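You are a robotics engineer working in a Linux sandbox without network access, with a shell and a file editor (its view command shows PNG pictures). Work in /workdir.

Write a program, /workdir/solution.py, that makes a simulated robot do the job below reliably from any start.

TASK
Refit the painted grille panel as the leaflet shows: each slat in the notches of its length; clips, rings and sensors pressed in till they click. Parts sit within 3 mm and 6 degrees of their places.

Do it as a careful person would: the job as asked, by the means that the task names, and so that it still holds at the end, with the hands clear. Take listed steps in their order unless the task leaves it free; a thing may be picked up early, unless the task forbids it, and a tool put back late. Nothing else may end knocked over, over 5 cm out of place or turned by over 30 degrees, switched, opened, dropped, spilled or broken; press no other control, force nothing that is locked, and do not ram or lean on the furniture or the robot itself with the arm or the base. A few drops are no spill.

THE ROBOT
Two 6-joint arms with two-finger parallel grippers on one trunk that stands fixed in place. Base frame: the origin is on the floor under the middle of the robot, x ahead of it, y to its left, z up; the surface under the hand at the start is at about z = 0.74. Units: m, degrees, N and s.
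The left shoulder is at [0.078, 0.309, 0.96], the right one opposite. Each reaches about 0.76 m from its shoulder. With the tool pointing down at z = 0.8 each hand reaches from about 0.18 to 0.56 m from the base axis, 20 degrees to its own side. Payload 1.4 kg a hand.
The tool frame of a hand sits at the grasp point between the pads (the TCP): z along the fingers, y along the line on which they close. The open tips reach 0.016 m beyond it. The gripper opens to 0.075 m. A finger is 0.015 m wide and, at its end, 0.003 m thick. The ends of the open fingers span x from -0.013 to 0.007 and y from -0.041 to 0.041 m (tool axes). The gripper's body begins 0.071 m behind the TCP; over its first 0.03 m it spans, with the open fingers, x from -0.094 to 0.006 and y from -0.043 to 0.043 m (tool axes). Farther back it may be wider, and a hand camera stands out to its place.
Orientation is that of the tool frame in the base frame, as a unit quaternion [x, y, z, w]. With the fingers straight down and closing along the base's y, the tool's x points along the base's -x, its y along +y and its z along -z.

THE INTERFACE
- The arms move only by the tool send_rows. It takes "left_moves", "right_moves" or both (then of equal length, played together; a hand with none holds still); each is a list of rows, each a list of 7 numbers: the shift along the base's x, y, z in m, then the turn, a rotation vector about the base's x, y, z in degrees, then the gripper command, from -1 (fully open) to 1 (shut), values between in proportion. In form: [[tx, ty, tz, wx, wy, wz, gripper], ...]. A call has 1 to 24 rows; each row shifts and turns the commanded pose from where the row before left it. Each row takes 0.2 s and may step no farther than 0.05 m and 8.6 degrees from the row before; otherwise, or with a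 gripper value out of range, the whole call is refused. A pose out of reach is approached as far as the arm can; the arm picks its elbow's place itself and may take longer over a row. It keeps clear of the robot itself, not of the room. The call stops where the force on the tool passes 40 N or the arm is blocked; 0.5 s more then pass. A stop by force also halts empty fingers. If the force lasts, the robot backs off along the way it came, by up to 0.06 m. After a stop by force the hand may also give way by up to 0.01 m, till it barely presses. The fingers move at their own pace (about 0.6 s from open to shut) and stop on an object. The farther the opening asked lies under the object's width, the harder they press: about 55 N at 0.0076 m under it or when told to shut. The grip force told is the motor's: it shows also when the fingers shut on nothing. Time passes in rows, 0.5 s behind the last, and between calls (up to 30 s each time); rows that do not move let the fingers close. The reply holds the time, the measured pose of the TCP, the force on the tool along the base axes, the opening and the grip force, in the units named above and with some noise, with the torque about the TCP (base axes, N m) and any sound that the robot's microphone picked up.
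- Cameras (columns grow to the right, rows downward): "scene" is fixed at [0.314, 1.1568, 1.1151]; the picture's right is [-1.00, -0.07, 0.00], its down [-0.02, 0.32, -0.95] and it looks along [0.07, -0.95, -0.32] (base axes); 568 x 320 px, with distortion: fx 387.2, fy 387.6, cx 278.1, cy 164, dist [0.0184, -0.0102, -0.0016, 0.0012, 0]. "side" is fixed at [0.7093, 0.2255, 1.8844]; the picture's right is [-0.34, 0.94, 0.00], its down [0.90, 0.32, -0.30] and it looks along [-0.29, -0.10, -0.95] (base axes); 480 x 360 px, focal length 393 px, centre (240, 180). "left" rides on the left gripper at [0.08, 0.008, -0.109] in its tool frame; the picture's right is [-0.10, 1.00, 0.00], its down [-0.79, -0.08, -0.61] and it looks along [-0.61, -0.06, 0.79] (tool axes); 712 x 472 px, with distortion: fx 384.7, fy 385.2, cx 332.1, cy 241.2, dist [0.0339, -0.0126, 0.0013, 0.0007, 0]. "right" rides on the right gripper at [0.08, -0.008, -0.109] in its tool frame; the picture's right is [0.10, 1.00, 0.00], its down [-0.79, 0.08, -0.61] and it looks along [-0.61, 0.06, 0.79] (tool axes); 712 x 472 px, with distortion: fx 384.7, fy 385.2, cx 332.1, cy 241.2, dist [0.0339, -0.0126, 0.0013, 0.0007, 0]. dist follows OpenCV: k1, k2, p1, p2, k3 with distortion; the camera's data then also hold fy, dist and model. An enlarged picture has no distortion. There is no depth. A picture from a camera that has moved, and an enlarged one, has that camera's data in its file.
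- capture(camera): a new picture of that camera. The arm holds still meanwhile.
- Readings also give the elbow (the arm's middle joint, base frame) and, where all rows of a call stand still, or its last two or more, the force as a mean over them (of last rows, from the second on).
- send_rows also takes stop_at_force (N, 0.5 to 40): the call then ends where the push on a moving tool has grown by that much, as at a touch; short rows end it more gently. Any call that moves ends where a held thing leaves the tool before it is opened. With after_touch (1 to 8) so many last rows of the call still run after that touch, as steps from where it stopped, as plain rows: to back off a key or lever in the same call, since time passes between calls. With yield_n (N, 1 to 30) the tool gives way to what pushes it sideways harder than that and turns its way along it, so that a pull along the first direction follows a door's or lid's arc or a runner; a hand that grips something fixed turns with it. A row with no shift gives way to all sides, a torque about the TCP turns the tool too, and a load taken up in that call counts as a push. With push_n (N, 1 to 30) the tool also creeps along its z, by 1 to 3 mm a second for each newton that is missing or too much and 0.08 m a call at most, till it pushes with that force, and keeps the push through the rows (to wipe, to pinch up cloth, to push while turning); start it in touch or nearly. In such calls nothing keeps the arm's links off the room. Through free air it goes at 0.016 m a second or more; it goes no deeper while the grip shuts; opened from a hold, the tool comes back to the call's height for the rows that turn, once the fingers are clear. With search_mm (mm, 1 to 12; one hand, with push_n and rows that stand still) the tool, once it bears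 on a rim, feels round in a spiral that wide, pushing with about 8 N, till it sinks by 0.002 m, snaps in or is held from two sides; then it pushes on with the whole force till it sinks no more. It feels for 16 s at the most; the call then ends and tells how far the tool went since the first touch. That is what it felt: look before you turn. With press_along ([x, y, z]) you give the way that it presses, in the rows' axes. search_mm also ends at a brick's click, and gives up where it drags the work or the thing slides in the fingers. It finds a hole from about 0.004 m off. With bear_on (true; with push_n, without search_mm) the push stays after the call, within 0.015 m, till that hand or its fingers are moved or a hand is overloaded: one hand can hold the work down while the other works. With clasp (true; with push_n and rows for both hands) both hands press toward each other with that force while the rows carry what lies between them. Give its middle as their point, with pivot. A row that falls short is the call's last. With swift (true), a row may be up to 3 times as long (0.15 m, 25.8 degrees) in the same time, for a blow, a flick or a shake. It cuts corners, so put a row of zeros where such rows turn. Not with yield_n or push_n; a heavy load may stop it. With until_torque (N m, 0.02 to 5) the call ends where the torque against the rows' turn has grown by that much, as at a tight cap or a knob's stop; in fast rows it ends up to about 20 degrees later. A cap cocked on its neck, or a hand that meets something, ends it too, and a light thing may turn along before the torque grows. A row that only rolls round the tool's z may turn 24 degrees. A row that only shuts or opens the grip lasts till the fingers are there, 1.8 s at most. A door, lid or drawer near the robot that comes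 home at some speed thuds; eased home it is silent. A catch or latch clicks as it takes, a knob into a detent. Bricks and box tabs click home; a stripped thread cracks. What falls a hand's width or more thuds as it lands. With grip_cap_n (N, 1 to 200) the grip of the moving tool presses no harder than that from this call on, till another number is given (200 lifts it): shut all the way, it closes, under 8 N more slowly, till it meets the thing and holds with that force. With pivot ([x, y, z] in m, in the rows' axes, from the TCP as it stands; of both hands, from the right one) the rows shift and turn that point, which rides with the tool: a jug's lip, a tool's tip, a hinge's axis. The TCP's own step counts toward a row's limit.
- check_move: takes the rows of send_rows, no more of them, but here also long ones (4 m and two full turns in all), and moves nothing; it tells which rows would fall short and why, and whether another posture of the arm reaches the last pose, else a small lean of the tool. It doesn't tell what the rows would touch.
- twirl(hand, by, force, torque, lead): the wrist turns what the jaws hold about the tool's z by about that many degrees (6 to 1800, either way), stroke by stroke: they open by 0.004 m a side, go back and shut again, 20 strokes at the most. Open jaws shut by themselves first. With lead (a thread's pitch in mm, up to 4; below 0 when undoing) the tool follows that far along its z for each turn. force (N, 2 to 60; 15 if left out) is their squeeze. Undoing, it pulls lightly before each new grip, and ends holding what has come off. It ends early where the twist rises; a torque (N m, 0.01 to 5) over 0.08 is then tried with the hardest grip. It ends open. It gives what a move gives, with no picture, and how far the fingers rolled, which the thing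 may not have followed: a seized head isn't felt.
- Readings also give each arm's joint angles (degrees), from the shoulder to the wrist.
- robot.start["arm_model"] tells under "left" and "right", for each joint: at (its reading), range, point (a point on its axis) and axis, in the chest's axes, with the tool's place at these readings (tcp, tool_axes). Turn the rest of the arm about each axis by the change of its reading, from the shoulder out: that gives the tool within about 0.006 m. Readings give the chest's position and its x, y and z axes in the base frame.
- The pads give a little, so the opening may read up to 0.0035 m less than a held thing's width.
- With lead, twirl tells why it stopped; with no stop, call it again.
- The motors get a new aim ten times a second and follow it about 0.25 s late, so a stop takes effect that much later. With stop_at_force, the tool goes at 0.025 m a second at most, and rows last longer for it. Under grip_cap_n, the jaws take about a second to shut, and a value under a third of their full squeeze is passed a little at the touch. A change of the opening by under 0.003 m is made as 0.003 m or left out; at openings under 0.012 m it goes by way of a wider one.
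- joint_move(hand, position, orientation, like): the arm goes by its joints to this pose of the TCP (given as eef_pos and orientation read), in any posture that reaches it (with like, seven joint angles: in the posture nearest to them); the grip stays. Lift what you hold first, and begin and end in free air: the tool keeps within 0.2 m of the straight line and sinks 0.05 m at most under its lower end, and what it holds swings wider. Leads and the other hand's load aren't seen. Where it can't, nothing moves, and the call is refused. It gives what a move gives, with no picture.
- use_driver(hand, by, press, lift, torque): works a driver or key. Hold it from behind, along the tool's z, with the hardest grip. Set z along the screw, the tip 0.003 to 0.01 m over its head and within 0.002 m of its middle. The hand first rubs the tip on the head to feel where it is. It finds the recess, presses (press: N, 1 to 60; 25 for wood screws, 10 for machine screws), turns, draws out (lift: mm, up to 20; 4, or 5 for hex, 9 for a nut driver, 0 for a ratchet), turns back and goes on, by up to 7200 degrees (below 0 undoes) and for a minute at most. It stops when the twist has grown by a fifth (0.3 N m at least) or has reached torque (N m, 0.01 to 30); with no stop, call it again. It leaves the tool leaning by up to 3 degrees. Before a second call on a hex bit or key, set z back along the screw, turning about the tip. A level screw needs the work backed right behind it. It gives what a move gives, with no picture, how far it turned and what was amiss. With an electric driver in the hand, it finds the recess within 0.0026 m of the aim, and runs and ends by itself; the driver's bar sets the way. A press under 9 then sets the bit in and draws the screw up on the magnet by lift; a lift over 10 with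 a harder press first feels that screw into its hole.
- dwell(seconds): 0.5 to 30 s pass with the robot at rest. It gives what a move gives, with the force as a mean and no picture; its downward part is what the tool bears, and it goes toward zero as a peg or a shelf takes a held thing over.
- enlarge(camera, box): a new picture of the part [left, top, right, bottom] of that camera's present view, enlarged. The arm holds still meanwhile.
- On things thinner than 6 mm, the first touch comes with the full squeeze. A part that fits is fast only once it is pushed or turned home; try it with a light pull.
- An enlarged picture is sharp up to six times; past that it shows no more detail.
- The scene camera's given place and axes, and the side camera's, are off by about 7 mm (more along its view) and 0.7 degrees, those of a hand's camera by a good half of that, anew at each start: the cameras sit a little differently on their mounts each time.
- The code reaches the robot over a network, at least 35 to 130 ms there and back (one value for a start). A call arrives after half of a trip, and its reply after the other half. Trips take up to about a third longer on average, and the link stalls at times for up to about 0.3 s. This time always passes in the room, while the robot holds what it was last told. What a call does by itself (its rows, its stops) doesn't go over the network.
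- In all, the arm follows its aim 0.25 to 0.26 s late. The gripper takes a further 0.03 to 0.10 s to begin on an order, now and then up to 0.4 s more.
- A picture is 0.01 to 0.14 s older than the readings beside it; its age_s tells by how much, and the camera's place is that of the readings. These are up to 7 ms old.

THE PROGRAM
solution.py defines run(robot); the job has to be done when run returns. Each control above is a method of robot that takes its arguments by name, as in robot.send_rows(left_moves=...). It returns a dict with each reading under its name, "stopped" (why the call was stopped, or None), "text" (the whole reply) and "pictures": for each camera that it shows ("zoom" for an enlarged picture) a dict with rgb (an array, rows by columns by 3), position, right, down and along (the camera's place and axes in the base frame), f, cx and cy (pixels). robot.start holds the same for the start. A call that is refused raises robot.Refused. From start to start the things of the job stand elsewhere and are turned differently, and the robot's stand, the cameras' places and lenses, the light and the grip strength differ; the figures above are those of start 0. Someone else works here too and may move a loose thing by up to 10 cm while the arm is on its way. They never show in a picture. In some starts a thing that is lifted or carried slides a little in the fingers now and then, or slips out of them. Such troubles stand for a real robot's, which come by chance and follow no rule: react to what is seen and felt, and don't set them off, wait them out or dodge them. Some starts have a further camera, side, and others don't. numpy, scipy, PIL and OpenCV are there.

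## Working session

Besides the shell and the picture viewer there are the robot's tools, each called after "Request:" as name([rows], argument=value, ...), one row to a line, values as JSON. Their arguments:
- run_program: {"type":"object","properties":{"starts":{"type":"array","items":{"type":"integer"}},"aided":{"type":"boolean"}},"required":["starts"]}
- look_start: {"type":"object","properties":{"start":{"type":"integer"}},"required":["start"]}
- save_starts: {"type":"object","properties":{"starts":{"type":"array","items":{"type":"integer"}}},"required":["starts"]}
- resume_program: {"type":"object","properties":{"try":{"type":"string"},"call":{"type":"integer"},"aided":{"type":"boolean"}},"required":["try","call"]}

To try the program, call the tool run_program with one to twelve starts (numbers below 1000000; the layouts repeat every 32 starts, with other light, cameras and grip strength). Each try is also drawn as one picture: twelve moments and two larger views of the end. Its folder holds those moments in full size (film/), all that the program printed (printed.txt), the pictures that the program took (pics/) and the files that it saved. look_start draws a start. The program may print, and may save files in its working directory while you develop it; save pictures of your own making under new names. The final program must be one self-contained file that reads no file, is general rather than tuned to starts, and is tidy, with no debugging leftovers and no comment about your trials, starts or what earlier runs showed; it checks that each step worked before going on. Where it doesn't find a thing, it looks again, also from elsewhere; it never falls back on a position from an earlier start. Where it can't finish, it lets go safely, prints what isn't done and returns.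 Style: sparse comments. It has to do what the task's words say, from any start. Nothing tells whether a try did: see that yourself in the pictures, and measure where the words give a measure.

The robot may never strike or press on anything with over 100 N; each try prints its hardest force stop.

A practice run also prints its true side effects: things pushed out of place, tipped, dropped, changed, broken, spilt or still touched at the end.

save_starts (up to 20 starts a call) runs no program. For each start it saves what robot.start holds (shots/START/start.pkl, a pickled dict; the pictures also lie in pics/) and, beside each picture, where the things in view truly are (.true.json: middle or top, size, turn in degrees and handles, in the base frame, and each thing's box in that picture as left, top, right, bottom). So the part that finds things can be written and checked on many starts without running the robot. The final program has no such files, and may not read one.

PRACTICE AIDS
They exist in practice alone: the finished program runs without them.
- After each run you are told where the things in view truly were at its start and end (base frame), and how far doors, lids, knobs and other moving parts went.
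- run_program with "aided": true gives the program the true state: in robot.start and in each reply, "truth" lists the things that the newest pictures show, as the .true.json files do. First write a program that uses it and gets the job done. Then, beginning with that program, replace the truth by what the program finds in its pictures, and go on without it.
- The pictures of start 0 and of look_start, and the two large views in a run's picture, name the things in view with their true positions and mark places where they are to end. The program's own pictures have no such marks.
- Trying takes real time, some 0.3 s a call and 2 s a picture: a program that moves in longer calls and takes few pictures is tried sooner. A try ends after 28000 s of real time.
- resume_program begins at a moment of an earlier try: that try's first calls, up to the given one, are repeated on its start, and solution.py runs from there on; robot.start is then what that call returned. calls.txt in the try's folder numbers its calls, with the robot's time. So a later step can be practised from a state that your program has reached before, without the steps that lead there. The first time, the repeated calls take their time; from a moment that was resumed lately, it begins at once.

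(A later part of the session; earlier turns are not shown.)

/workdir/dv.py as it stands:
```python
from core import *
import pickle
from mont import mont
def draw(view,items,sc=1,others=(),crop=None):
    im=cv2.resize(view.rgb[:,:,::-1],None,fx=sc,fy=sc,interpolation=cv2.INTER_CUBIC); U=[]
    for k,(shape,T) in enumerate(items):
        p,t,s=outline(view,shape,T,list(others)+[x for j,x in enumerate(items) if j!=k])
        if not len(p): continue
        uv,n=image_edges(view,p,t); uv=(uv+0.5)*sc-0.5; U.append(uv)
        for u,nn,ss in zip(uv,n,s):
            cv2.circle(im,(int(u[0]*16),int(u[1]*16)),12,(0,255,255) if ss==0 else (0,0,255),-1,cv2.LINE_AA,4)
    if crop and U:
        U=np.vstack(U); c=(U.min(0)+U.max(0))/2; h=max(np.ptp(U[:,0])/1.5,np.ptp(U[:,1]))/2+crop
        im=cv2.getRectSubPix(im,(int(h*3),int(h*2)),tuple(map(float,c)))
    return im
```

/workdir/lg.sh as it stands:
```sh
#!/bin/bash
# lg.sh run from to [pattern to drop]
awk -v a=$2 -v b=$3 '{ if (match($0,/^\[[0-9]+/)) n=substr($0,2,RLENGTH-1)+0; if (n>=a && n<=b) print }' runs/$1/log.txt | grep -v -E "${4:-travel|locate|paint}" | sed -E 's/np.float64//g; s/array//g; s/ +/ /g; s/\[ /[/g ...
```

```bash
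cd /workdir && W=210 ./lg.sh 020_start3201 940 1200 "travel|locate|paint|wider|stock|present|costs|SLID|staging|sink" | head -70
```

```text
[942 2159s] DROPPED push clip 32 33 [-57.0 98.0 30.]
[942 2159s] TROUBLE a push clip was dropped on purpose
[942 2159s] truth-est [-30.6 46.2 -38.5] z 0.758 tilt 90 est 0.5 yaw 
[950 2179s] found [('push clip', False, 0.42, (0.42, 1.0, 65), [-93.0, 154.0, -20.0], 91)]
[986 2242s] take left push clip cost 4.5 tilt (36, 0, -114) miss [215.6 -584.0 -185.7 -23.8 -40.2 -163.6]
[990 2261s] spot push clip 0.85 (0.85, 1.0, 49) moved [-0.1 -0.9 -0.1] True
[990 2261s] take left push clip cost 4.4 tilt (37, 0, -115) miss [-1.7 -3.3 -1.9 -1.3 0.6 -0.2]
[994 2265s] at part [-0.6 0.5 0.1 0.2 0.0 -0.3]
[995 2266s] gripped 17.3
[997 2267s] hold 0.87 17 [-0.4 0.0 -0.9 0.0 -0.4 0.] width 17.3 True
[997 2267s] truth-est [-2.0 -8.3 3.] z 0.77 tilt 90 est 85.5 yaw 
[997 2267s] put 0.2 (-48, 0, -150)
[1000 2274s] hold 0.69 13 [0.1 -0.0 -0.0 -0.0 0.1 -0.] width 17.3 True
[1000 2274s] truth-est [-0.6 -8.2 2.6] z 0.797 tilt 6 est 1.4 yaw 
[1002 2276s] dip 0 [-1.0 -0.5] [-0.3 0.1 14.9 0.3 -0.1 -0.2]
[1004 2279s] HEIGHT push clip 13.0
[1004 2279s] truth-est [-2.3 -9.2 2.2] z 0.789 tilt 4 est 1.0 yaw 
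[1007 2281s] dip 1 [0.0 -0.5] [0.1 0.3 16.4 -0.1 0.1 -0.1]
[1009 2284s] HEIGHT push clip 13.1
[1009 2284s] truth-est [-3.1 -11.5 2.3] z 0.789 tilt 4 est 0.8 yaw 
[1011 2286s] dip 2 [-1.0 -2.] [-0.1 0.3 16.5 0.1 0.3 0.]
[1013 2289s] HEIGHT push clip 13.6
[1013 2289s] truth-est [-2.5 -11.1 1.7] z 0.789 tilt 4 est 0.3 yaw 
[1014 2290s] put 0.2 (-48, 0, -150)
[1016 2290s] hold 0.99 12 [0.0 0.0 -0.0 -0.0 0.2 -0.] width 17.3 True
[1016 2290s] truth-est [-0.9 -8.8 2.3] z 0.795 tilt 5 est 0.6 yaw 
[1020 2294s] dip 3 [-0.5 1.5] [0.2 -0.0 15.9 -0.0 0.2 -0.1]
[1024 2301s] HEIGHT push clip 2.6
[1024 2301s] truth-est [-0.7 -8.5 2.6] z 0.778 tilt 5 est 0.3 yaw 
[1026 2304s] push left 0.0 (0, 0, 70)
[1029 2312s] SITS push clip [(0.58, 39, (0.9)), (0.57, 40, (1.6))] 1.0 [True]
[1029 2312s] truth-est [-0.5 -8.5 4.5] z 0.777 tilt 0 est 0.6 yaw 
[1033 2316s] heard snap
[1033 2316s] pushed [0.4 -2.3 -3.1 -1.0 0.2 0.3] True [2.0 1.3 16.5]
[1033 2316s] truth-est [-0.5 -8.5 3.5] z 0.776 tilt 1 est 0.6 yaw 
[1035 2318s] take right push clip cost 0.4 tilt (14, 0, 31) miss [376.5 132.4 -185.8 0.1 -6.4 82.8]
[1038 2327s] spot push clip 0.94 (0.94, 1.0, 67) moved [-5.5 2.9 -0.8] True
[1038 2327s] take right push clip cost 0.4 tilt (17, 0, 31) miss [-1.4 0.4 -3.9 0.7 -2.8 0.4]
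[1042 2331s] at part [0.6 -0.5 0.5 -0.0 0.1 -0.1]
[1043 2332s] gripped 17.6
[1045 2334s] hold 0.8 30 [-0.8 0.1 1.4 0.0 -0.6 0.] width 17.6 True
[1045 2334s] truth-est [-6.7 -10.9 6.3] z 0.772 tilt 90 est 90.8 yaw 
[1045 2334s] put 0.0 (18, 0, 60)
[1048 2342s] hold 0.79 29 [-0.1 0.0 0.2 -0.0 -0.1 0.] width 17.6 True
[1048 2342s] truth-est [1.9 -5.3 1.5] z 0.769 tilt 90 est 90.6 yaw 
[1050 2345s] laid down [-0.5 0.1 -0.3 -0.2 0.1 0.1] [0.2 -0.6 5.6]
[1052 2347s] take left push clip cost 2.2 tilt (-36, 0, 60) miss [126.9 -409.6 -185.6 -34.3 21.0 4.3]
[1055 2357s] spot push clip 0.81 (0.81, 1.0, 72) moved [4.5 -1.3 2.3] True
[1055 2357s] take left push clip cost 2.2 tilt (-36, 0, 60) miss [5.7 -1.4 2.2 -0.3 0.1 -0.1]
[1059 2361s] at part [0.5 0.1 -0.5 0.1 0.1 0.2]
[1060 2362s] gripped 17.3
[1062 2363s] hold 0.88 51 [2.3 0.1 -0.8 0.0 1.1 -0.] width 17.3 True
[1062 2363s] truth-est [0.7 -6.1 -1.3] z 0.774 tilt 90 est 91.4 yaw 
[1062 2363s] put 0.0 (55, 0, 10)
[1065 2371s] hold 0.79 51 [0.2 0.0 -0.2 -0.0 0.5 0.1] width 17.3 True
[1065 2371s] truth-est [5.4 -9.5 4.6] z 0.796 tilt 1 est 1.6 yaw 
[1067 2372s] dip 0 [-1.0 0.] [-0.0 -0.4 14.2 0.0 -0.2 0.2]
[1069 2376s] HEIGHT push clip 12.4
[1069 2376s] truth-est [5.4 -10.3 4.2] z 0.789 tilt 0 est 0.8 yaw 
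[1074 2379s] dip 1 [-3.0 -0.5] [-0.0 -0.3 16.3 -0.1 -0.2 -0.]
[1078 2387s] HEIGHT push clip 2.1
[1078 2387s] truth-est [5.3 -9.8 3.6] z 0.777 tilt 2 est 0.3 yaw 
[1080 2389s] push left 0.2 (-5, 0, 100)
[1082 2393s] SITS push clip [(0.72, 40, (1.0)), (0.71, 39, (2.0))] 1.0 [True]
[1082 2393s] truth-est [2.2 -9.9 6.1] z 0.777 tilt 0 est 0.6 yaw 
[1086 2398s] heard snap
[1086 2398s] pushed [-2.5 -1.0 -3.9 -1.3 0.3 0.1] True [0.6 3.0 16.9]
[1086 2398s] truth-est [3.2 -9.9 5.1] z 0.776 tilt 0 est 0.6 yaw 
[1088 2400s] take right push clip cost 1.2 tilt (37, 0, 5) miss [455.6 325.0 -189.5 -11.0 -27.4 56.1]
[1091 2409s] spot push clip 0.88 (0.88, 1.0, 53) moved [3.4 1.3 -3.2] False
```

```bash
cd /workdir && W=210 ./lg.sh 020_start3204 354 480 "travel|locate|paint|wider|stock|present|costs|SLID|staging|sink" | head -50; cat sh.py | head -40
```

```text
[356 720s] DROPPED push clip 46 56 [-43.0 -164.0 50.]
[356 720s] TROUBLE a push clip was dropped on purpose
[356 720s] truth-est [66.6 -20.5 -55.7] z 0.758 tilt 90 est 18.9 yaw 
[363 734s] found [('push clip', False, 0.7, (0.7, 1.0, 72), [-208.0, -336.0, -20.0], 91), ('push clip', True, 0.57, (0.63, 1.0, 58, 0.74, 40, 0.71), [20.0, -100.0, 10.0], 103), ('push clip', True, 0.54, (0.7, 1
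[363 734s] RESCUE push clip [13.3 12.2] [20.0 -100.0 10.] -0.23
[363 734s] take right push clip cost 12.2 tilt (17, -16, 75) miss [75.5 110.8 -124.1 8.3 -22.8 16.2]
[365 746s] spot push clip 0.58 (0.58, 1.0, 11) moved [-1.1 -1.9 0.3] True
[365 746s] TROUBLE a push clip can't be reached as planned
[365 746s] RESCUE push clip [13.6 inf] [19.0 -102.0 10.] -0.2
[365 746s] take left push clip cost 13.6 tilt (48, 16, -129) miss [257.3 -481.8 -165.1 -12.0 -65.5 -155.6]
[369 760s] spot push clip 0.69 (0.69, 1.0, 22) moved [6.4 11.8 -1.2] True
[369 760s] TROUBLE a push clip can't be reached as planned
[369 760s] RESCUE push clip [inf inf] [26.0 -90.0 10.] -0.2
[369 760s] TROUBLE a push clip lies where it can't be taken
[369 760s] truth-est [28.4 -30.2 3.7] z 0.776 tilt 0 est 101.6 yaw 
[375 774s] found [('push clip', True, 0.64, (0.76, 1.0, 45, 0.82, 32, 0.84), [-1.0, -60.0, 8.0], 92), ('push clip', True, 0.51, (0.56, 1.0, 54, 0.81, 51, 0.61), [-30.0, -86.0, 4.0], 105), ('push clip', True, 0.
[375 774s] RESCUE push clip [7.3 7.3] [-1.0 -60.0 8.] -0.03
[375 774s] take right push clip cost 7.3 tilt (24, 0, 0) miss [239.5 527.4 -163.0 -9.2 -16.9 51.8]
[378 794s] spot push clip 0.62 (0.62, 1.0, 20) moved [-3.0 -3.3 0.2] True
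[378 794s] take right push clip cost 11.5 tilt (24, 0, 0) miss [-0.9 -2.4 -2.5 -0.4 -0.1 -0.2]
[384 799s] at part [-0.4 -0.2 0.5 -0.1 0.2 -0.2]
[385 800s] gripped 0.0
[387 802s] TROUBLE a push clip wasn't gripped
[387 802s] truth-est [57.4 -57.7 4.9] z 0.776 tilt 0 est 95.5 yaw 
[394 817s] found [('push clip', True, 0.6, (0.67, 1.0, 103, 0.93, 80, 0.68), [-32.0, -86.0, 12.0], 63), ('push clip', True, 0.54, (0.62, 1.0, 78, 0.59, 54, 0.64), [20.0, -100.0, 11.0], 86), ('push clip', True, 
[394 817s] RESCUE push clip [5.0 5.] [-32.0 -86.0 12.] 0.46
[394 817s] take left push clip cost 5.0 tilt (9, -8, -9) miss [217.5 -477.6 -153.5 -7.8 -4.7 -62.2]
[397 836s] spot push clip 0.43 (0.43, 1.0, 35) moved [0.7 5.2 -0.] True
[397 836s] take left push clip cost 6.5 tilt (18, 0, -40) miss [-3.2 -3.6 1.0 3.4 -12.1 -28.4]
[399 838s] spot push clip 0.48 (0.58, 0.83, 31) moved [3.0 1.7 -0.3] True
[399 838s] take left push clip cost 4.4 tilt (18, 0, -40) miss [-5.6 8.6 2.2 0.1 -0.0 -0.1]
[404 844s] at part [-1.0 -0.5 0.6 -0.1 -0.1 -0.]
[405 844s] gripped 0.0
[407 847s] TROUBLE a push clip wasn't gripped
[407 847s] truth-est [82.5 -41.4 1.] z 0.776 tilt 0 est 63.3 yaw 
[413 859s] found [('push clip', True, 0.59, (0.68, 1.0, 48, 0.53, 52, 0.7), [22.0, -37.0, 13.0], 97), ('push clip', True, 0.55, (0.7, 1.0, 53, 0.86, 31, 0.73), [1.0, -86.0, 6.0], 70), ('push clip', True, 0.52, 
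[413 859s] RESCUE push clip [6.2 6.6] [22.0 -37.0 13.] -0.13
[413 859s] take left push clip cost 6.2 tilt (36, 0, 0) miss [66.0 3.9 -109.0 -18.6 -32.6 58.2]
[415 872s] spot push clip 0.39 (0.5, 0.78, 35) moved [-1.5 -11.3 3.7] True
[415 872s] take left push clip cost 6.9 tilt (36, 0, 0) miss [2.1 -14.0 2.3 -0.3 -0.1 0.4]
[417 874s] spot push clip 0.41 (0.41, 1.0, 31) moved [4.4 -0.0 -3.1] True
[417 874s] take left push clip cost 7.1 tilt (36, 0, 0) miss [-3.7 1.4 -6.9 0.0 0.1 -0.6]
[422 880s] at part [-2.4 0.4 -0.7 0.3 0.7 -0.]
[423 881s] gripped 0.0
[426 884s] TROUBLE a push clip wasn't gripped
[426 884s] truth-est [28.2 -73.5 0.5] z 0.776 tilt 0 est 99.7 yaw 
[433 901s] found [('push clip', True, 0.58, (0.66, 1.0, 63, 0.91, 54, 0.69), [-3.0, -7.0, 10.0], 112), ('push clip', True, 0.52, (0.67, 1.0, 61, 0.87, 46, 0.63), [-3.0, 45.0, 9.0], 116), ('push clip', True, 0.5
[433 901s] RESCUE push clip [10.5 7.5] [-3.0 -7.0 10.] -0.37
[433 901s] take right push clip cost 7.5 tilt (27, 0, 0) miss [238.2 584.8 -160.7 -11.2 -19.6 52.3]
[436 921s] spot push clip 0.7 (0.7, 1.0, 20) moved [-1.1 10.0 -0.8] True
# sh.py run out cols sc names... : overlays of kept fits
from dv import *
import sys
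K={k.name:k for k in KINDS}
run,out,cols,w=sys.argv[1],sys.argv[2],int(sys.argv[3]),int(sys.argv[4]); ims=[]
for n in sys.argv[5:]:
    n,*opt=n.split(':'); opt=''.join(opt)
    p,name,T=pickle.load(open(f'runs/{run}/{n}.pkl','rb'))[:3]; v=unpack(p)
    items=[(K[name].shape,T)]+([(PANEL,np.eye(4))] if 'p' in opt else [])
    if 'n' in opt: im=v.rgb[:,:,::-1].copy()
    else: im=draw(v,items,3 if 'c' in opt else 2,others=[] if 'p' in opt else [(PANEL,np.eye(4))],crop=60 if 'c' in opt else None)
    if 'g' in opt: im=(255*(im/255.)**0.6).astype(np.uint8)
    im=np.ascontiguousarray(im); cv2.putText(im,n,(4,int(im.shape[1]/30)),0,im.shape[1]/900,(0,255,0),2); ims.append(im)
mont(ims,out,cols,w)
```

```bash
cd /workdir && W=260 ./lg.sh 020_start3201 1140 1432 "travel|locate|paint|wider|stock|present|costs|SLID|staging|sink|truth" | head -70
```

```text
[1140 2494s] spot push clip 0.48 (0.48, 1.0, 69) moved [1.7 2.4 -0.4] True
[1140 2494s] TROUBLE a push clip isn't where it was
[1146 2504s] found [('push clip', True, 0.45, (0.57, 1.0, 57, 0.82, 33, 0.58), [24.0, 92.0, 9.0], 85), ('push clip', True, 0.43, (0.42, 1.0, 200, 1.0, 194, 0.45), [-90.0, 153.0, -12.0], 89), ('push clip', False, 0.39, (0.41, 1.0, 72), [-106.0, -31.0, -19.0], 9
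[1188 2586s] found [('push clip', True, 0.47, (0.57, 1.0, 65, 1.0, 59, 0.55), [-2.0, 19.0, 22.0], 116), ('push clip', False, 0.36, (0.46, 0.8, 62), [-95.0, 221.0, -20.0], 95)]
[1194 2608s] found [('push clip', True, 0.52, (0.59, 1.0, 122, 0.86, 111, 0.57), [-90.0, 152.0, -12.0], 92), ('push clip', False, 0.52, (0.52, 1.0, 71), [-98.0, 159.0, -21.0], 89), ('push clip', True, 0.5, (0.66, 1.0, 50, 0.93, 33, 0.65), [-4.0, 92.0, 6.0], 11
[1194 2608s] RESCUE push clip [9.9 inf] [-90.0 152.0 -12.] -0.03
[1194 2608s] take left push clip cost 9.9 tilt (48, -24, 39) miss [-104.6 37.6 -144.7 -81.8 -23.8 124.1]
[1196 2624s] spot push clip 0.5 (0.5, 1.0, 18) moved [11.5 -0.0 -2.1] True
[1196 2624s] TROUBLE a push clip can't be reached as planned
[1196 2624s] RESCUE push clip [inf inf] [-78.0 152.0 -12.] -0.03
[1196 2624s] TROUBLE a push clip lies where it can't be taken
[1203 2641s] found [('push clip', False, 0.48, (0.52, 1.0, 73), [-106.0, -33.0, -19.0], 98), ('push clip', True, 0.47, (0.59, 1.0, 65, 0.77, 42, 0.58), [-36.0, 86.0, 10.0], 83), ('push clip', False, 0.46, (0.48, 0.96, 49), [-106.0, 56.0, -17.0], 180), ('push c
[1245 2726s] found [('push clip', True, 0.54, (0.65, 1.0, 58, 1.0, 59, 0.64), [-1.0, 19.0, 21.0], 116), ('push clip', False, 0.37, (0.47, 0.79, 67), [-93.0, 220.0, -21.0], 84)]
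[1245 2726s] take left push clip cost 0.5 tilt (-8, 0, 91) miss [93.0 -142.8 -94.6 -7.1 22.7 146.8]
[1247 2739s] spot push clip 0.62 (0.62, 1.0, 16) moved [-5.4 -8.2 0.1] True
[1247 2739s] take left push clip cost 1.9 tilt (14, 0, 11) miss [-2.8 -8.6 -0.3 18.5 -14.6 -77.8]
[1249 2743s] spot push clip 0.44 (0.44, 1.0, 30) moved [0.1 -2.5 -0.3] True
[1249 2743s] take left push clip cost 7.1 tilt (23, -8, 87) miss [-8.0 -17.6 -0.4 2.5 -13.6 72.3]
[1251 2746s] spot push clip 0.7 (0.7, 1.0, 17) moved [0.9 -0.4 -0.1] True
[1251 2746s] take left push clip cost 0.8 tilt (9, 0, -80) miss [7.7 8.2 1.1 10.4 21.6 -162.9]
[1253 2752s] spot push clip 0.59 (0.59, 1.0, 16) moved [-1.7 3.6 0.1] True
[1253 2752s] TROUBLE a push clip can't be reached as planned
[1253 2752s] take left push clip cost 0.8 tilt (10, 0, -11) miss [2.6 4.3 1.6 -0.7 -0.5 69.2]
[1255 2757s] spot push clip 0.78 (0.78, 1.0, 16) moved [-3.1 -2.3 0.1] True
[1255 2757s] take left push clip cost 0.8 tilt (6, 0, 70) miss [-4.8 5.0 -0.2 -1.4 3.0 81.6]
[1257 2761s] spot push clip 0.43 (0.43, 1.0, 16) moved [1.0 -1.6 0.1] True
[1257 2761s] take left push clip cost 0.8 tilt (9, 0, 20) miss [2.3 -3.4 0.1 1.4 -1.8 -51.]
[1259 2764s] spot push clip 0.73 (0.73, 1.0, 16) moved [-0.4 0.7 0.1] True
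[1259 2764s] take left push clip cost 3.8 tilt (7, 0, -73) miss [-4.6 -8.6 -1.8 0.8 1.7 -93.1]
[1261 2768s] spot push clip 0.64 (0.64, 1.0, 14) moved [1.1 12.3 0.1] True
[1261 2768s] TROUBLE a push clip can't be reached as planned
[1261 2768s] take left push clip cost 0.8 tilt (7, 0, 2) miss [4.6 15.1 2.7 -0.3 -0.2 74.9]
[1263 2773s] spot push clip 0.76 (0.76, 1.0, 16) moved [-1.1 8.1 0.2] True
[1263 2773s] TROUBLE a push clip can't be reached as planned
[1263 2773s] take left push clip cost 5.5 tilt (-9, 16, -66) miss [-11.8 1.7 -4.4 23.7 4.3 -66.4]
[1265 2778s] spot push clip 0.53 (0.53, 1.0, 10) moved [3.7 -7.7 0.2] True
[1265 2778s] take left push clip cost 2.1 tilt (-9, 0, -143) miss [5.8 -2.3 3.1 5.3 16.3 -74.9]
[1267 2782s] spot push clip 0.8 (0.8, 1.0, 15) moved [-13.7 -12.4 0.1] True
[1267 2782s] take left push clip cost 0.8 tilt (1, 0, -105) miss [-8.6 -13.0 -0.3 -8.8 6.1 39.]
[1269 2784s] spot push clip 0.76 (0.76, 1.0, 13) moved [-2.3 7.6 0.1] True
[1269 2784s] take left push clip cost 3.3 tilt (-13, 8, 103) miss [1.2 21.2 -1.2 -10.6 -19.2 -151.8]
[1272 2792s] spot push clip 0.8 (0.8, 1.0, 17) moved [-1.0 6.6 -0.2] True
[1272 2792s] TROUBLE a push clip can't be reached as planned
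[1272 2792s] take left push clip cost 0.8 tilt (-4, 0, -106) miss [-5.9 -8.3 1.9 11.2 12.7 151.8]
[1275 2802s] spot push clip 0.8 (0.8, 1.0, 15) moved [0.2 -6.6 0.2] True
[1275 2802s] take left push clip cost 3.7 tilt (11, -8, -97) miss [7.9 -3.2 -0.6 -12.7 10.7 7.5]
[1277 2804s] spot push clip 0.8 (0.8, 1.0, 11) moved [1.8 -4.4 -0.2] True
[1277 2804s] TROUBLE a push clip can't be reached as planned
[1277 2804s] take left push clip cost 5.1 tilt (32, -8, -72) miss [-2.2 11.5 -0.5 -22.1 -0.3 24.7]
[1279 2808s] spot push clip 0.61 (0.61, 1.0, 13) moved [0.5 -2.6 -2.9] True
[1279 2808s] take left push clip cost 6.0 tilt (30, 8, 19) miss [-10.1 -28.1 -2.3 17.8 -5.9 100.]
[1281 2813s] spot push clip 0.4 (0.56, 0.72, 20) moved [12.8 -6.1 3.3] True
[1281 2813s] TROUBLE a push clip can't be reached as planned
[1281 2813s] take left push clip cost 4.2 tilt (9, 0, -5) miss [26.0 4.8 5.9 -10.9 19.7 -27.5]
[1283 2817s] spot push clip 0.88 (0.88, 1.0, 10) moved [-5.6 5.1 -0.1] True
[1283 2817s] TROUBLE a push clip can't be reached as planned
[1283 2817s] take left push clip cost 2.7 tilt (32, 0, -11) miss [-22.4 9.6 -3.6 -3.4 -22.4 -5.8]
[1285 2820s] spot push clip 0.43 (0.43, 1.0, 32) moved [2.5 4.9 -2.8] True
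[1285 2820s] take left push clip cost 5.9 tilt (28, 8, -96) miss [8.5 13.8 -1.7 8.1 -4.8 -80.2]
[1287 2824s] spot push clip 0.7 (0.7, 1.0, 17) moved [-12.5 -12.1 0.1] True
[1287 2824s] take left push clip cost 4.9 tilt (28, -8, -79) miss [-2.9 -13.1 0.8 -0.6 16.6 8.1]
[1289 2826s] spot push clip 0.51 (0.51, 1.0, 23) moved [-0.3 -9.8 -0.] True
[1289 2826s] take left push clip cost 7.8 tilt (26, -8, -81) miss [-0.2 -9.5 0.6 2.1 0.2 -1.5]
[1292 2830s] at part [0.6 0.1 0.8 -0.2 -0.3 0.1]
[1293 2831s] gripped 0.0
[1295 2833s] TROUBLE a push clip wasn't gripped
[1302 2847s] found [('push clip', False, 0.5, (0.51, 1.0, 71), [-106.0, -29.0, -21.0], 86), ('push clip', False, 0.45, (0.54, 1.0, 30), [-87.0, 158.0, -17.0], 180), ('push clip', True, 0.44, (0.61, 1.0, 59, 0.81, 44, 0.55), [21.0, -98.0, 6.0], 107), ('push cli
[1302 2847s] RESCUE push clip [4.3 4.3] [-106.0 -29.0 -21.] 0.06
[1302 2847s] take right push clip cost 4.3 tilt (39, 0, 0) miss [232.3 565.0 -186.8 -12.8 -29.1 50.3]
[1305 2865s] spot push clip 0.46 (0.46, 1.0, 35) moved [1.1 -6.6 -0.7] True
```

```bash
cd /workdir && W=200 ./lg.sh 020_start3201 1440 1640 "travel|locate|paint|wider|stock|present|costs|staging|sink|dip" | head -64
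```

```text
[1441 3170s] hold 0.64 90 [-0.2 0.2 -0.5 0.4 -1.2 -0.2] width 46.8 True
[1441 3170s] truth-est [-4.5 -14.4 6.1] z 0.776 tilt 1 est 0.8 yaw 
[1443 3174s] DROPPED fog light 10 11 [22.0 -180.0 31.]
[1443 3174s] TROUBLE a fog light was dropped on purpose
[1443 3174s] truth-est [-4.4 -10.1 -17.8] z 0.778 tilt 16 est 0.4 yaw 
[1450 3191s] found [('fog light', True, 0.39, (0.41, 0.68, 313, 1.0, 244, 0.49), [21.0, -179.0, 11.0], 41)]
[1493 3284s] found []
[1499 3308s] found [('fog light', False, 0.59, (0.6, 1.0, 108), [-117.0, 122.0, -5.0], 69), ('fog light', False, 0.53, (0.54, 1.0, 75), [-122.0, 158.0, -6.0], 70), ('fog light', True, 0.48, (0.55, 0.8
[1499 3308s] take left fog light cost 1.2 tilt (39, 0, 2) miss [170.1 106.1 -118.7 -19.2 -24.8 75.7]
[1501 3325s] spot fog light 0.73 (0.73, 1.0, 116) moved [0.3 -0.7 -0.5] False
[1501 3325s] take left fog light cost 1.2 tilt (40, 0, 1) miss [2.0 0.5 -2.0 -0.2 -0.8 -0.1]
[1505 3329s] at part [-0.9 0.2 0.2 -0.0 0.1 -0.1]
[1506 3330s] gripped 46.1
[1508 3332s] hold 0.69 84 [-0.2 -0.0 -0.5 -0.4 -0.7 0.3] width 46.1 False
[1508 3332s] truth-est [6.5 -12.4 6.2] z 0.779 tilt 0 est 0.7 yaw 
[1508 3332s] put 0.0 (38, 0, -60)
[1511 3340s] hold 0.65 84 [0.3 -0.0 -0.2 -0.0 -0.0 0.] width 46.1 False
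[1511 3340s] truth-est [-2.1 -10.0 6.2] z 0.805 tilt 1 est 1.7 yaw 
[1516 3344s] SLID? 0.53 83 0.54 83
[1516 3344s] SLID? 0.53 83 0.53 83
[1516 3344s] hold 0.53 83 [0.0 0.0 -0.2 -0.1 -0.2 0.1] width 46.1 False
[1516 3344s] truth-est [-1.3 -10.8 7.9] z 0.805 tilt 2 est 2.2 yaw 
[1521 3348s] SLID? 0.56 83 0.64 83
[1521 3348s] SLID? 0.56 83 0.59 83
[1521 3348s] hold 0.56 83 [0.1 -0.0 -0.1 -0.0 0.1 0.] width 46.1 False
[1521 3348s] truth-est [-1.3 -11.7 8.7] z 0.805 tilt 1 est 0.9 yaw 
[1526 3352s] SLID? 0.58 83 0.59 82
[1526 3352s] SLID? 0.58 83 0.62 82
[1526 3352s] hold 0.58 83 [-0.0 0.0 -0.2 -0.1 -0.2 0.1] width 46.1 False
[1526 3352s] truth-est [-1.2 -11.9 8.3] z 0.805 tilt 1 est 1.4 yaw 
[1535 3361s] HEIGHT fog light 15.9
[1535 3361s] truth-est [-5.9 -7.5 -13.5] z 0.771 tilt 0 est 1.4 yaw 
[1542 3368s] HEIGHT fog light 14.1
[1542 3368s] truth-est [-5.6 -10.1 -9.2] z 0.771 tilt 0 est 0.9 yaw 
[1550 3377s] HEIGHT fog light 12.1
[1550 3377s] truth-est [-4.2 -11.4 -8.1] z 0.771 tilt 0 est 0.5 yaw 
[1552 3379s] put 0.0 (38, -1, -59)
[1554 3380s] SLID? 0.5 82 0.5 83
[1554 3380s] SLID? 0.5 82 0.49 83
[1554 3380s] hold 0.5 82 [-0.4 -0.1 -0.2 0.2 0.5 -0.2] width 46.1 False
[1554 3380s] truth-est [-2.4 -13.0 -16.7] z 0.771 tilt 0 est 1.3 yaw 
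[1560 3387s] SHORT None
[1561 3389s] stopped stopped in row 8 (left hand): the force on the tool passed its limit at 43 N (the readings are from after the stop); the commanded pose is now the measured one
[1561 3389s] SHORT stopped in row 8 (left hand): the force on the tool passed its limit at 43 N (the readings are from after the stop); the commanded pose is now the measured one
[1564 3392s] SLID? 0.53 86 0.61 90
[1564 3392s] SLID? 0.53 86 0.6 90
[1564 3392s] hold 0.53 86 [-0.4 0.0 -1.0 -0.1 -4.0 0.1] width 46.1 False
[1564 3392s] truth-est [-1.2 -8.7 6.6] z 0.806 tilt 6 est 5.1 yaw 
[1569 3396s] hold 0.62 89 [0.2 -0.1 -0.1 0.0 -1.8 -0.] width 46.1 False
[1569 3396s] truth-est [-0.8 -8.4 8.1] z 0.805 tilt 2 est 2.9 yaw 
[1572 3398s] put 0.4 (33, -1, -40)
[1574 3401s] SLID? 0.59 90 0.61 90
[1574 3401s] SLID? 0.59 90 0.59 90
[1574 3401s] hold 0.59 90 [-0.1 -0.0 0.1 -0.0 -0.6 0.] width 46.1 True
[1574 3401s] truth-est [-5.2 -9.3 6.4] z 0.805 tilt 1 est 2.0 yaw 
[1574 3401s] TROUBLE a fog light has turned in the fingers
[1576 3410s] SHORT None
[1581 3417s] TROUBLE a fog light was put back
[1581 3417s] truth-est [6.7 -12.7 4.1] z 0.757 tilt 0 est 7.7 yaw 
[1587 3423s] found [('fog light', False, 0.8, (0.8, 1.0, 121), [165.0, 305.0, -13.0], 0)]
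[1587 3423s] take left fog light cost 1.2 tilt (39, 0, 10) miss [81.3 110.1 -83.1 5.4 -7.8 -43.]
[1589 3432s] spot fog light 0.74 (0.74, 1.0, 117) moved [-1.6 -2.7 -0.8] False
[1589 3432s] take left fog light cost 1.1 tilt (37, 0, 10) miss [0.6 -1.6 -1.0 -0.6 2.1 -0.5]
[1594 3437s] at part [1.1 -0.6 1.0 0.2 0.2 -0.1]
```

```bash
cd /workdir && python3 sh.py 020_start3204 tmp/a.png 4 450 spot365:c spot378:c spot397:c spot436:c spot365:n spot378:n spot397:n spot436:n && grep -h -E "slipped" -A1 runs/0{15,17,18,19,20}_*/log.txt | grep -v "^--" | cut -c1-140 | head -60
```

```text
[489 830s] TROUBLE a fog light slipped out of the fingers
[489 830s]     truth-est [  1.5  -1.2 -17.3] z 0.757 tilt 0 est 0.7 yaw 
[185 346s] TROUBLE a side trim slipped out of the fingers
[185 346s]     truth-est [ 17.9 -15.8 -25.3] z 0.748 tilt 0 est 0.5 yaw -1.7
[201 375s] TROUBLE a side trim slipped out of the fingers
[201 375s]     truth-est [-17.4 -11.3  -7. ] z 0.748 tilt 0 est 5.0 yaw -0.2
[714 1363s] TROUBLE a fog light slipped out of the fingers
[714 1363s]     truth-est [ 19.1  -4.3 -42.5] z 0.757 tilt 0 est 1.3 yaw 
[212 384s] TROUBLE a side trim slipped out of the fingers
[212 384s]     truth-est [-29.6  22.9 -47.1] z 0.748 tilt 0 est 11.7 yaw 1.2
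[61 109s] TROUBLE a shortest slat slipped out of the fingers
[61 109s]     truth-est [  4.5   3.4 -25. ] z 0.751 tilt 0 est 0.5 yaw 0.4
[130 258s] TROUBLE a longest slat slipped out of the fingers
[130 258s]     truth-est [-11.3   4.9 -49.7] z 0.751 tilt 0 est 0.7 yaw 10.8
[450 788s] TROUBLE a fog light slipped out of the fingers
[450 788s]     truth-est [-94.    8.1 -44.8] z 0.757 tilt 180 est 1.1 yaw 
[440 801s] TROUBLE a fog light slipped out of the fingers
[440 801s]     truth-est [  5.2 -12.6 -45.3] z 0.757 tilt 0 est 0.3 yaw 
[1365 3006s] TROUBLE a push clip slipped out of the fingers
[1365 3006s]     truth-est [ 52.8 -67.4  18.3] z 0.776 tilt 0 est 85.7 yaw 
[356 725s] TROUBLE a side trim slipped out of the fingers
[356 725s]     truth-est [-34.5 -19.7 -38.4] z 0.755 tilt 8 est 2.2 yaw 9.6
[371 767s] TROUBLE a side trim slipped out of the fingers
[371 767s]     truth-est [  1.   10.4 -17.9] z 0.755 tilt 6 est 4.9 yaw 0.6
```

View /workdir/tmp/a.png

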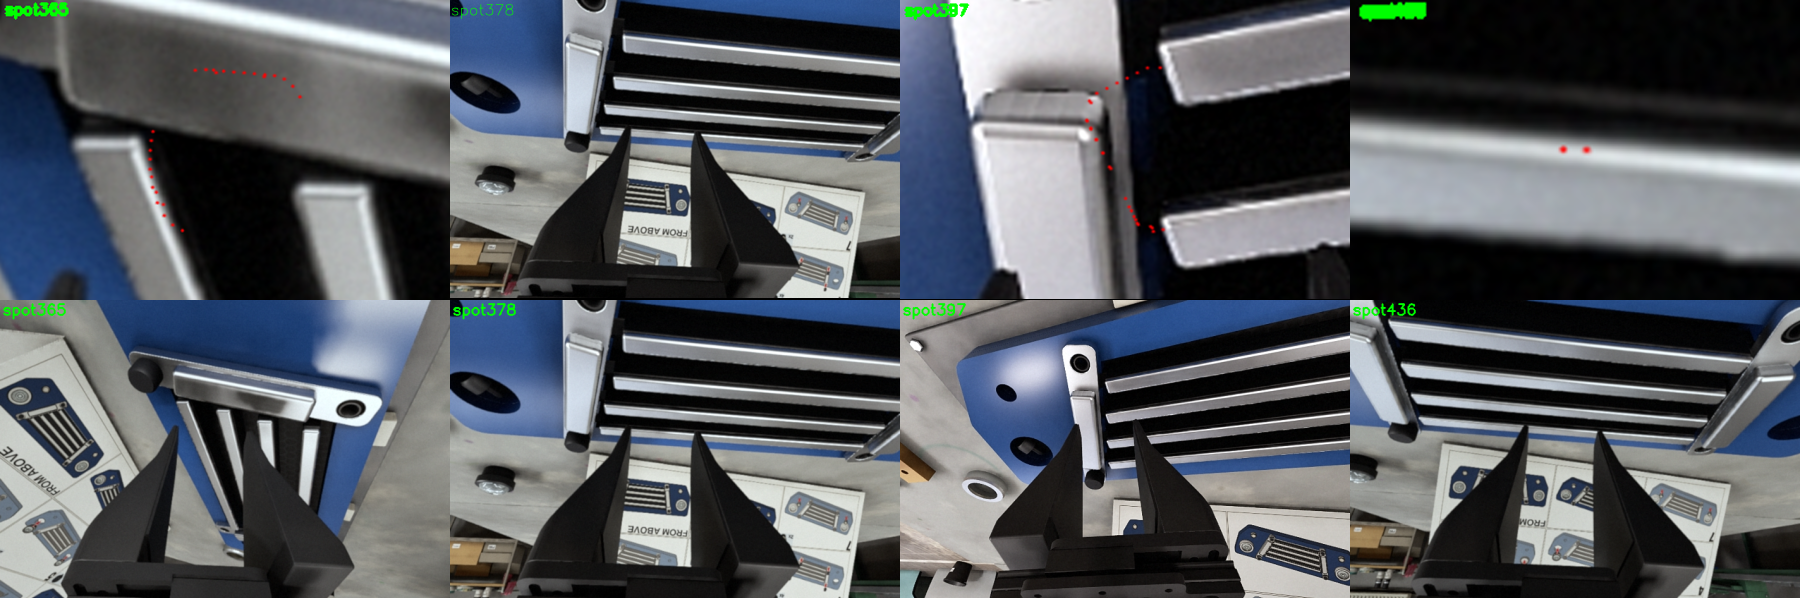

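```bash
cd /workdir && for r in 109 108 105 103; do echo == $r; grep -n -E "TROUBLE" runs/020_start$r/log.txt | cut -c1-90; done; W=170 ./lg.sh 020_start109 55 300 "travel|locate|paint|wider|stock|present|costs|staging|take|at part|gripped|put " | grep -B13 -A3 "isn't in"; grep -E "pushed|push (left|right)|snap" runs/020_start3204/log.txt | head -12 | cut -c1-130
```

```text
== 109
95:[85 176s] TROUBLE a shortest slat isn't in its seat
520:[440 801s] TROUBLE a fog light slipped out of the fingers
== 108
73:[64 130s] TROUBLE a longest slat can't be told from the others
484:[437 767s] TROUBLE a fog light isn't where it was
== 105
366:[329 616s] TROUBLE a push clip can't be put in place with this hold
368:[335 631s] TROUBLE a push clip was put back
== 103
249:[221 418s] TROUBLE a push clip can't be reached as planned
332:[287 526s] TROUBLE a push clip isn't where it was
532:[450 788s] TROUBLE a fog light slipped out of the fingers
560:[468 825s] TROUBLE a fog light can't be put in place with this hold
562:[473 833s] TROUBLE a fog light was put back
[66 132s] SLID? 0.59 45 0.75 48
[66 132s] hold 0.59 45 [-0.4 -0.5 0.1 0.1 -0.1 -0.3] width 9.5 True
[66 132s] truth-est [-2.8 0.4 0.] z 0.774 tilt 1 est 1.2 yaw -0.4
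[68 135s] hold 0.67 19 [-0.1 0.3 0.0 0.0 -0.0 0.2] width 9.5 True
[68 135s] truth-est [-2.1 0.1 0.2] z 0.799 tilt 4 est 4.4 yaw -0.5
[72 144s] ENTERED shortest slat [-0.2 1.3 0.6] [1.3 -3.4 -0.6 -0.9 -0.0 0.] [-2.1 -1.4 2.3]
[72 144s] truth-est [-3.2 -2.3 -0.] z 0.78 tilt 5 est 5.3 yaw -0.7
[75 159s] HEIGHT shortest slat 2.1 [2.1 2.2 1.9 0.2 0.1 0.8] [-0.3 -7.3 19.5]
[75 159s] truth-est [-3.0 -2.8 3.4] z 0.776 tilt 3 est 0.6 yaw -0.5
[83 171s] SITS shortest slat [(0.29, 153, (3.0)), (0.52, 163, (10.4))] 0.95 [True, True]
[83 171s] truth-est [0.1 -0.9 5.7] z 0.776 tilt 3 est 0.4 yaw 0.3
[85 176s] SITS shortest slat [(0.44, 123, (2.8)), (0.52, 146, (10.5))] 1.0 [True, True]
[85 176s] truth-est [0.0 -1.0 5.8] z 0.776 tilt 3 est 0.4 yaw 0.3
[85 176s] TROUBLE a shortest slat isn't in its seat
[85 176s] truth-est [0.0 -1.0 5.8] z 0.776 tilt 3 est 0.4 yaw 0.3
[92 189s] found [('shortest ', True, 0.61, (0.62, 1.0, 163, 0.84, 153, 0.65), [-36.0, 1.0, 7.0], 4)]
[94 205s] spot shortest slat 0.62 (0.62, 1.0, 48) moved [-0.3 -1.7 -0.2] True
[335 685s] push right 0.0 (0, 0, 140)
[341 692s] heard snap
[341 692s]   pushed [ 0.3 -0.2 -3.8 -0.2 -0.4  0.1] True [-5.2 -0.2 15.2]
[488 1019s] push left 0.0 (0, 0, 20)
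[493 1024s] heard snap
[493 1024s]   pushed [-1.3 -1.2 -2.9 -0.5  0.5  0.1] True [ 1.3  1.  19.3]
[535 1090s] push left 0.0 (0, 0, 0)
[543 1104s] heard snap
[543 1104s]   pushed [-1.5  1.1 -2.3 -0.2  0.3  0. ] True [ 1.1  0.3 24.5]
[1757 2798s] push right 0.0 (0, 0, 10)
[1763 2804s] heard snap
[1763 2804s]   pushed [-0.6 -0.  -2.7  0.1 -0.  -0.2] True [ 3.9  0.9 18.7]
```

```bash
cd /workdir && W=250 ./lg.sh 020_start108 52 75 "travel|locate|paint|wider|costs" | head -14;  W=170 ./lg.sh 020_start105 318 335 "travel|locate|paint|wider|stock"; W=170 ./lg.sh 020_start103 452 473 "travel|locate|paint|wider|stock"; W=170 ./lg.sh 020_start103 215 222 "travel|locate|paint|wider|stock"; grep -h "cpu" runs/020_*/log.txt
```

```text
[55 104s] stock [('longest s', 0.8, -110, 76), ('short sla', 0.78, -205, 195), ('shortest ', 0.75, -164, -69), ('long slat', 0.7, -217, -175), ('side trim', 0.8, -179, -395), ('side trim', 0.64, -151, 405), ('push clip', 0.95, -89, -327), ('push clip
[58 122s] identify [('longest slat', 0.71, (1.0)), ('long slat', 0.65, (1.0)), ('shortest slat', 0.64, (1.0)), ('short slat', 0.6, (1.0))]
[60 124s] identify [('longest slat', 0.71, (1.0)), ('long slat', 0.7, (1.0)), ('short slat', 0.7, (1.0)), ('shortest slat', 0.63, (1.0))]
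[62 127s] identify [('longest slat', (0.45), (1.0)), ('long slat', (0.4), (1.0)), ('short slat', (0.33), (1.0)), ('shortest slat', (0.32), (1.0))]
[64 130s] identify [('longest slat', 0.73, (1.0)), ('long slat', 0.66, (1.0)), ('short slat', 0.66, (1.0)), ('shortest slat', 0.63, (1.0))]
[64 130s] TROUBLE a longest slat can't be told from the others
[64 130s] truth-est [-17.1 -0.6 -0.5] z 0.751 tilt 0 est 1.3 yaw -0.5
[71 146s] found [('short sla', False, 0.85, (0.85, 1.0, 122), [-206.0, 195.0, -19.0], 2), ('longest s', False, 0.79, (0.8, 1.0, 102), [-110.0, 76.0, -19.0], 0)]
[71 146s] stock [('short sla', 0.85, -206, 195), ('longest s', 0.79, -110, 76), ('shortest ', 0.75, -164, -69), ('long slat', 0.7, -217, -175), ('side trim', 0.8, -179, -395), ('side trim', 0.64, -151, 405), ('push clip', 0.95, -89, -327), ('push cli
[73 152s] identify [('short slat', 0.56, (1.0)), ('long slat', (0.33), (1.0)), ('longest slat', (0.17), (1.0)), ('shortest slat', (0.15), (1.0))]
[73 152s] take left short slat cost 0.2 tilt (0, -2, 89) miss [-24.7 -41.8 -102.4 13.3 -17.6 93.2]
[75 156s] spot short slat 0.65 (0.65, 1.0, 79) moved [-1.1 0.1 -0.1] True
[75 156s] take left short slat cost 0.2 tilt (0, -3, 89) miss [0.6 3.2 0.9 0.1 -1.2 0.8]
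[319 600s] spot push clip 0.91 (0.91, 1.0, 47) moved [-4.4 -0.3 0.4] True
[319 600s] take left push clip cost 5.4 tilt (40, 0, -20) miss [-4.4 -5.8 1.4 0.5 0.8 -0.6]
[323 604s] at part [0.3 -0.4 0.9 0.1 0.1 -0.2]
[324 606s] gripped 17.4
[326 607s] hold 0.89 19 [-0.2 0.1 -1.1 -0.1 -0.2 -0.1] width 17.4 True
[326 607s] truth-est [12.8 -6.2 -2.3] z 0.772 tilt 90 est 84.4 yaw 
[326 607s] put 1.2 (-45, 0, 120)
[326 607s] present miss [-31.5 414.3 32.2 -80.7 66.9 107.8]
[329 616s] SLID? 0.54 11 0.6 13
[329 616s] SLID? 0.54 11 0.77 14
[329 616s] hold 0.77 14 [2.5 0.5 -4.2 0.0 5.0 -0.] width 17.4 True
[329 616s] truth-est [17.9 -6.0 -8.1] z 0.796 tilt 5 est 4.4 yaw 
[329 616s] put inf (-49, 0, 0)
[329 616s] TROUBLE a push clip can't be put in place with this hold
[335 631s] TROUBLE a push clip was put back
[335 631s] truth-est [12.4 -11.8 -3.4] z 0.75 tilt 90 est 79.9 yaw 
[457 801s] found [('fog light', False, 0.89, (0.92, 0.96, 89), [-107.0, 377.0, -13.0], 180)]
[457 801s] costs [[inf, 2.0], [inf, inf]] 0 1 1
[457 801s] take right fog light cost 2.0 tilt (51, 0, 49) miss [479.9 461.2 -179.6 -1.3 -49.8 97.9]
[460 818s] spot fog light 0.72 (0.72, 1.0, 101) moved [-0.6 1.2 -0.9] True
[460 818s] take right fog light cost 2.3 tilt (58, 0, 60) miss [0.7 -1.4 -0.9 5.8 -4.0 10.6]
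[462 820s] spot fog light 0.78 (0.78, 1.0, 95) moved [0.5 -1.3 -1.5] False
[462 820s] take right fog light cost 3.4 tilt (55, 0, 61) miss [-0.7 -0.3 -0.6 -2.3 1.4 1.]
[465 823s] at part [0.5 0.2 0.7 0.2 -0.1 0.]
[466 824s] gripped 46.2
[468 825s] SLID? 0.08 96 0.8 62
[468 825s] SLID? 0.8 62 0.75 93
[468 825s] hold 0.8 62 [-3.0 0.1 -5.5 0.2 -1.2 -0.3] width 46.2 False
[468 825s] put inf (44, 0, 0)
[468 825s] TROUBLE a fog light can't be put in place with this hold
[473 833s] TROUBLE a fog light was put back
[217 413s] SITS side trim [(0.81, 255, (1.2)), (0.79, 255, (1.2))] 1.0 [True, True]
[217 413s] truth-est [4.6 -13.3 2.1] z 0.778 tilt 0 est 0.4 yaw -2.0
[217 413s] costs [[inf, inf, inf, inf], [inf, inf, inf, inf], [inf, inf, inf, inf], [inf, inf, 8.7, inf]] 3 2 1
[217 413s] take right push clip cost 8.7 tilt (45, -8, 54) miss [63.0 -101.0 -92.2 14.3 -23.5 -4.6]
[219 416s] spot push clip 0.64 (0.64, 1.0, 56) moved [-1.2 -1.2 -0.3] True
[219 416s] take right push clip cost 9.7 tilt (44, 8, 35) miss [7.6 -8.5 -4.4 10.8 12.4 -3.4]
[221 418s] spot push clip 0.68 (0.68, 1.0, 46) moved [-9.8 -10.0 0.4] True
[221 418s] TROUBLE a push clip can't be reached as planned
[221 418s] costs [[inf, inf, inf, inf], [inf, inf, inf, inf], [inf, inf, inf, inf], [inf, inf, inf, inf]] 1 1 0
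[221 418s] staging left 288 5.2 2.0 [-180.0 72.]
[221 418s] staging right 288 3.2 2.0 [-226.0 -131.]
[221 418s] take right push clip cost 0.2 tilt (-1, 0, -46) miss [-63.7 -70.5 1.0 -6.6 50.5 -80.7]
[603 1032s] cpu 75.12979637 rss 351
[707 1191s] cpu 98.211886527 rss 401
[627 1072s] cpu 62.714471822 rss 329
[607 1018s] cpu 62.270195676 rss 303
[616 1056s] cpu 77.537953421 rss 300
[642 1119s] cpu 82.648922593 rss 364
[539 915s] cpu 53.522041656 rss 316
[2698 4856s] cpu 1030.833669345 rss 358
[1070 1904s] cpu 212.11989487 rss 453
[1911 3030s] cpu 419.220453411 rss 378
[1034 1926s] cpu 259.177813183 rss 354
[617 999s] cpu 55.049714268 rss 343
```

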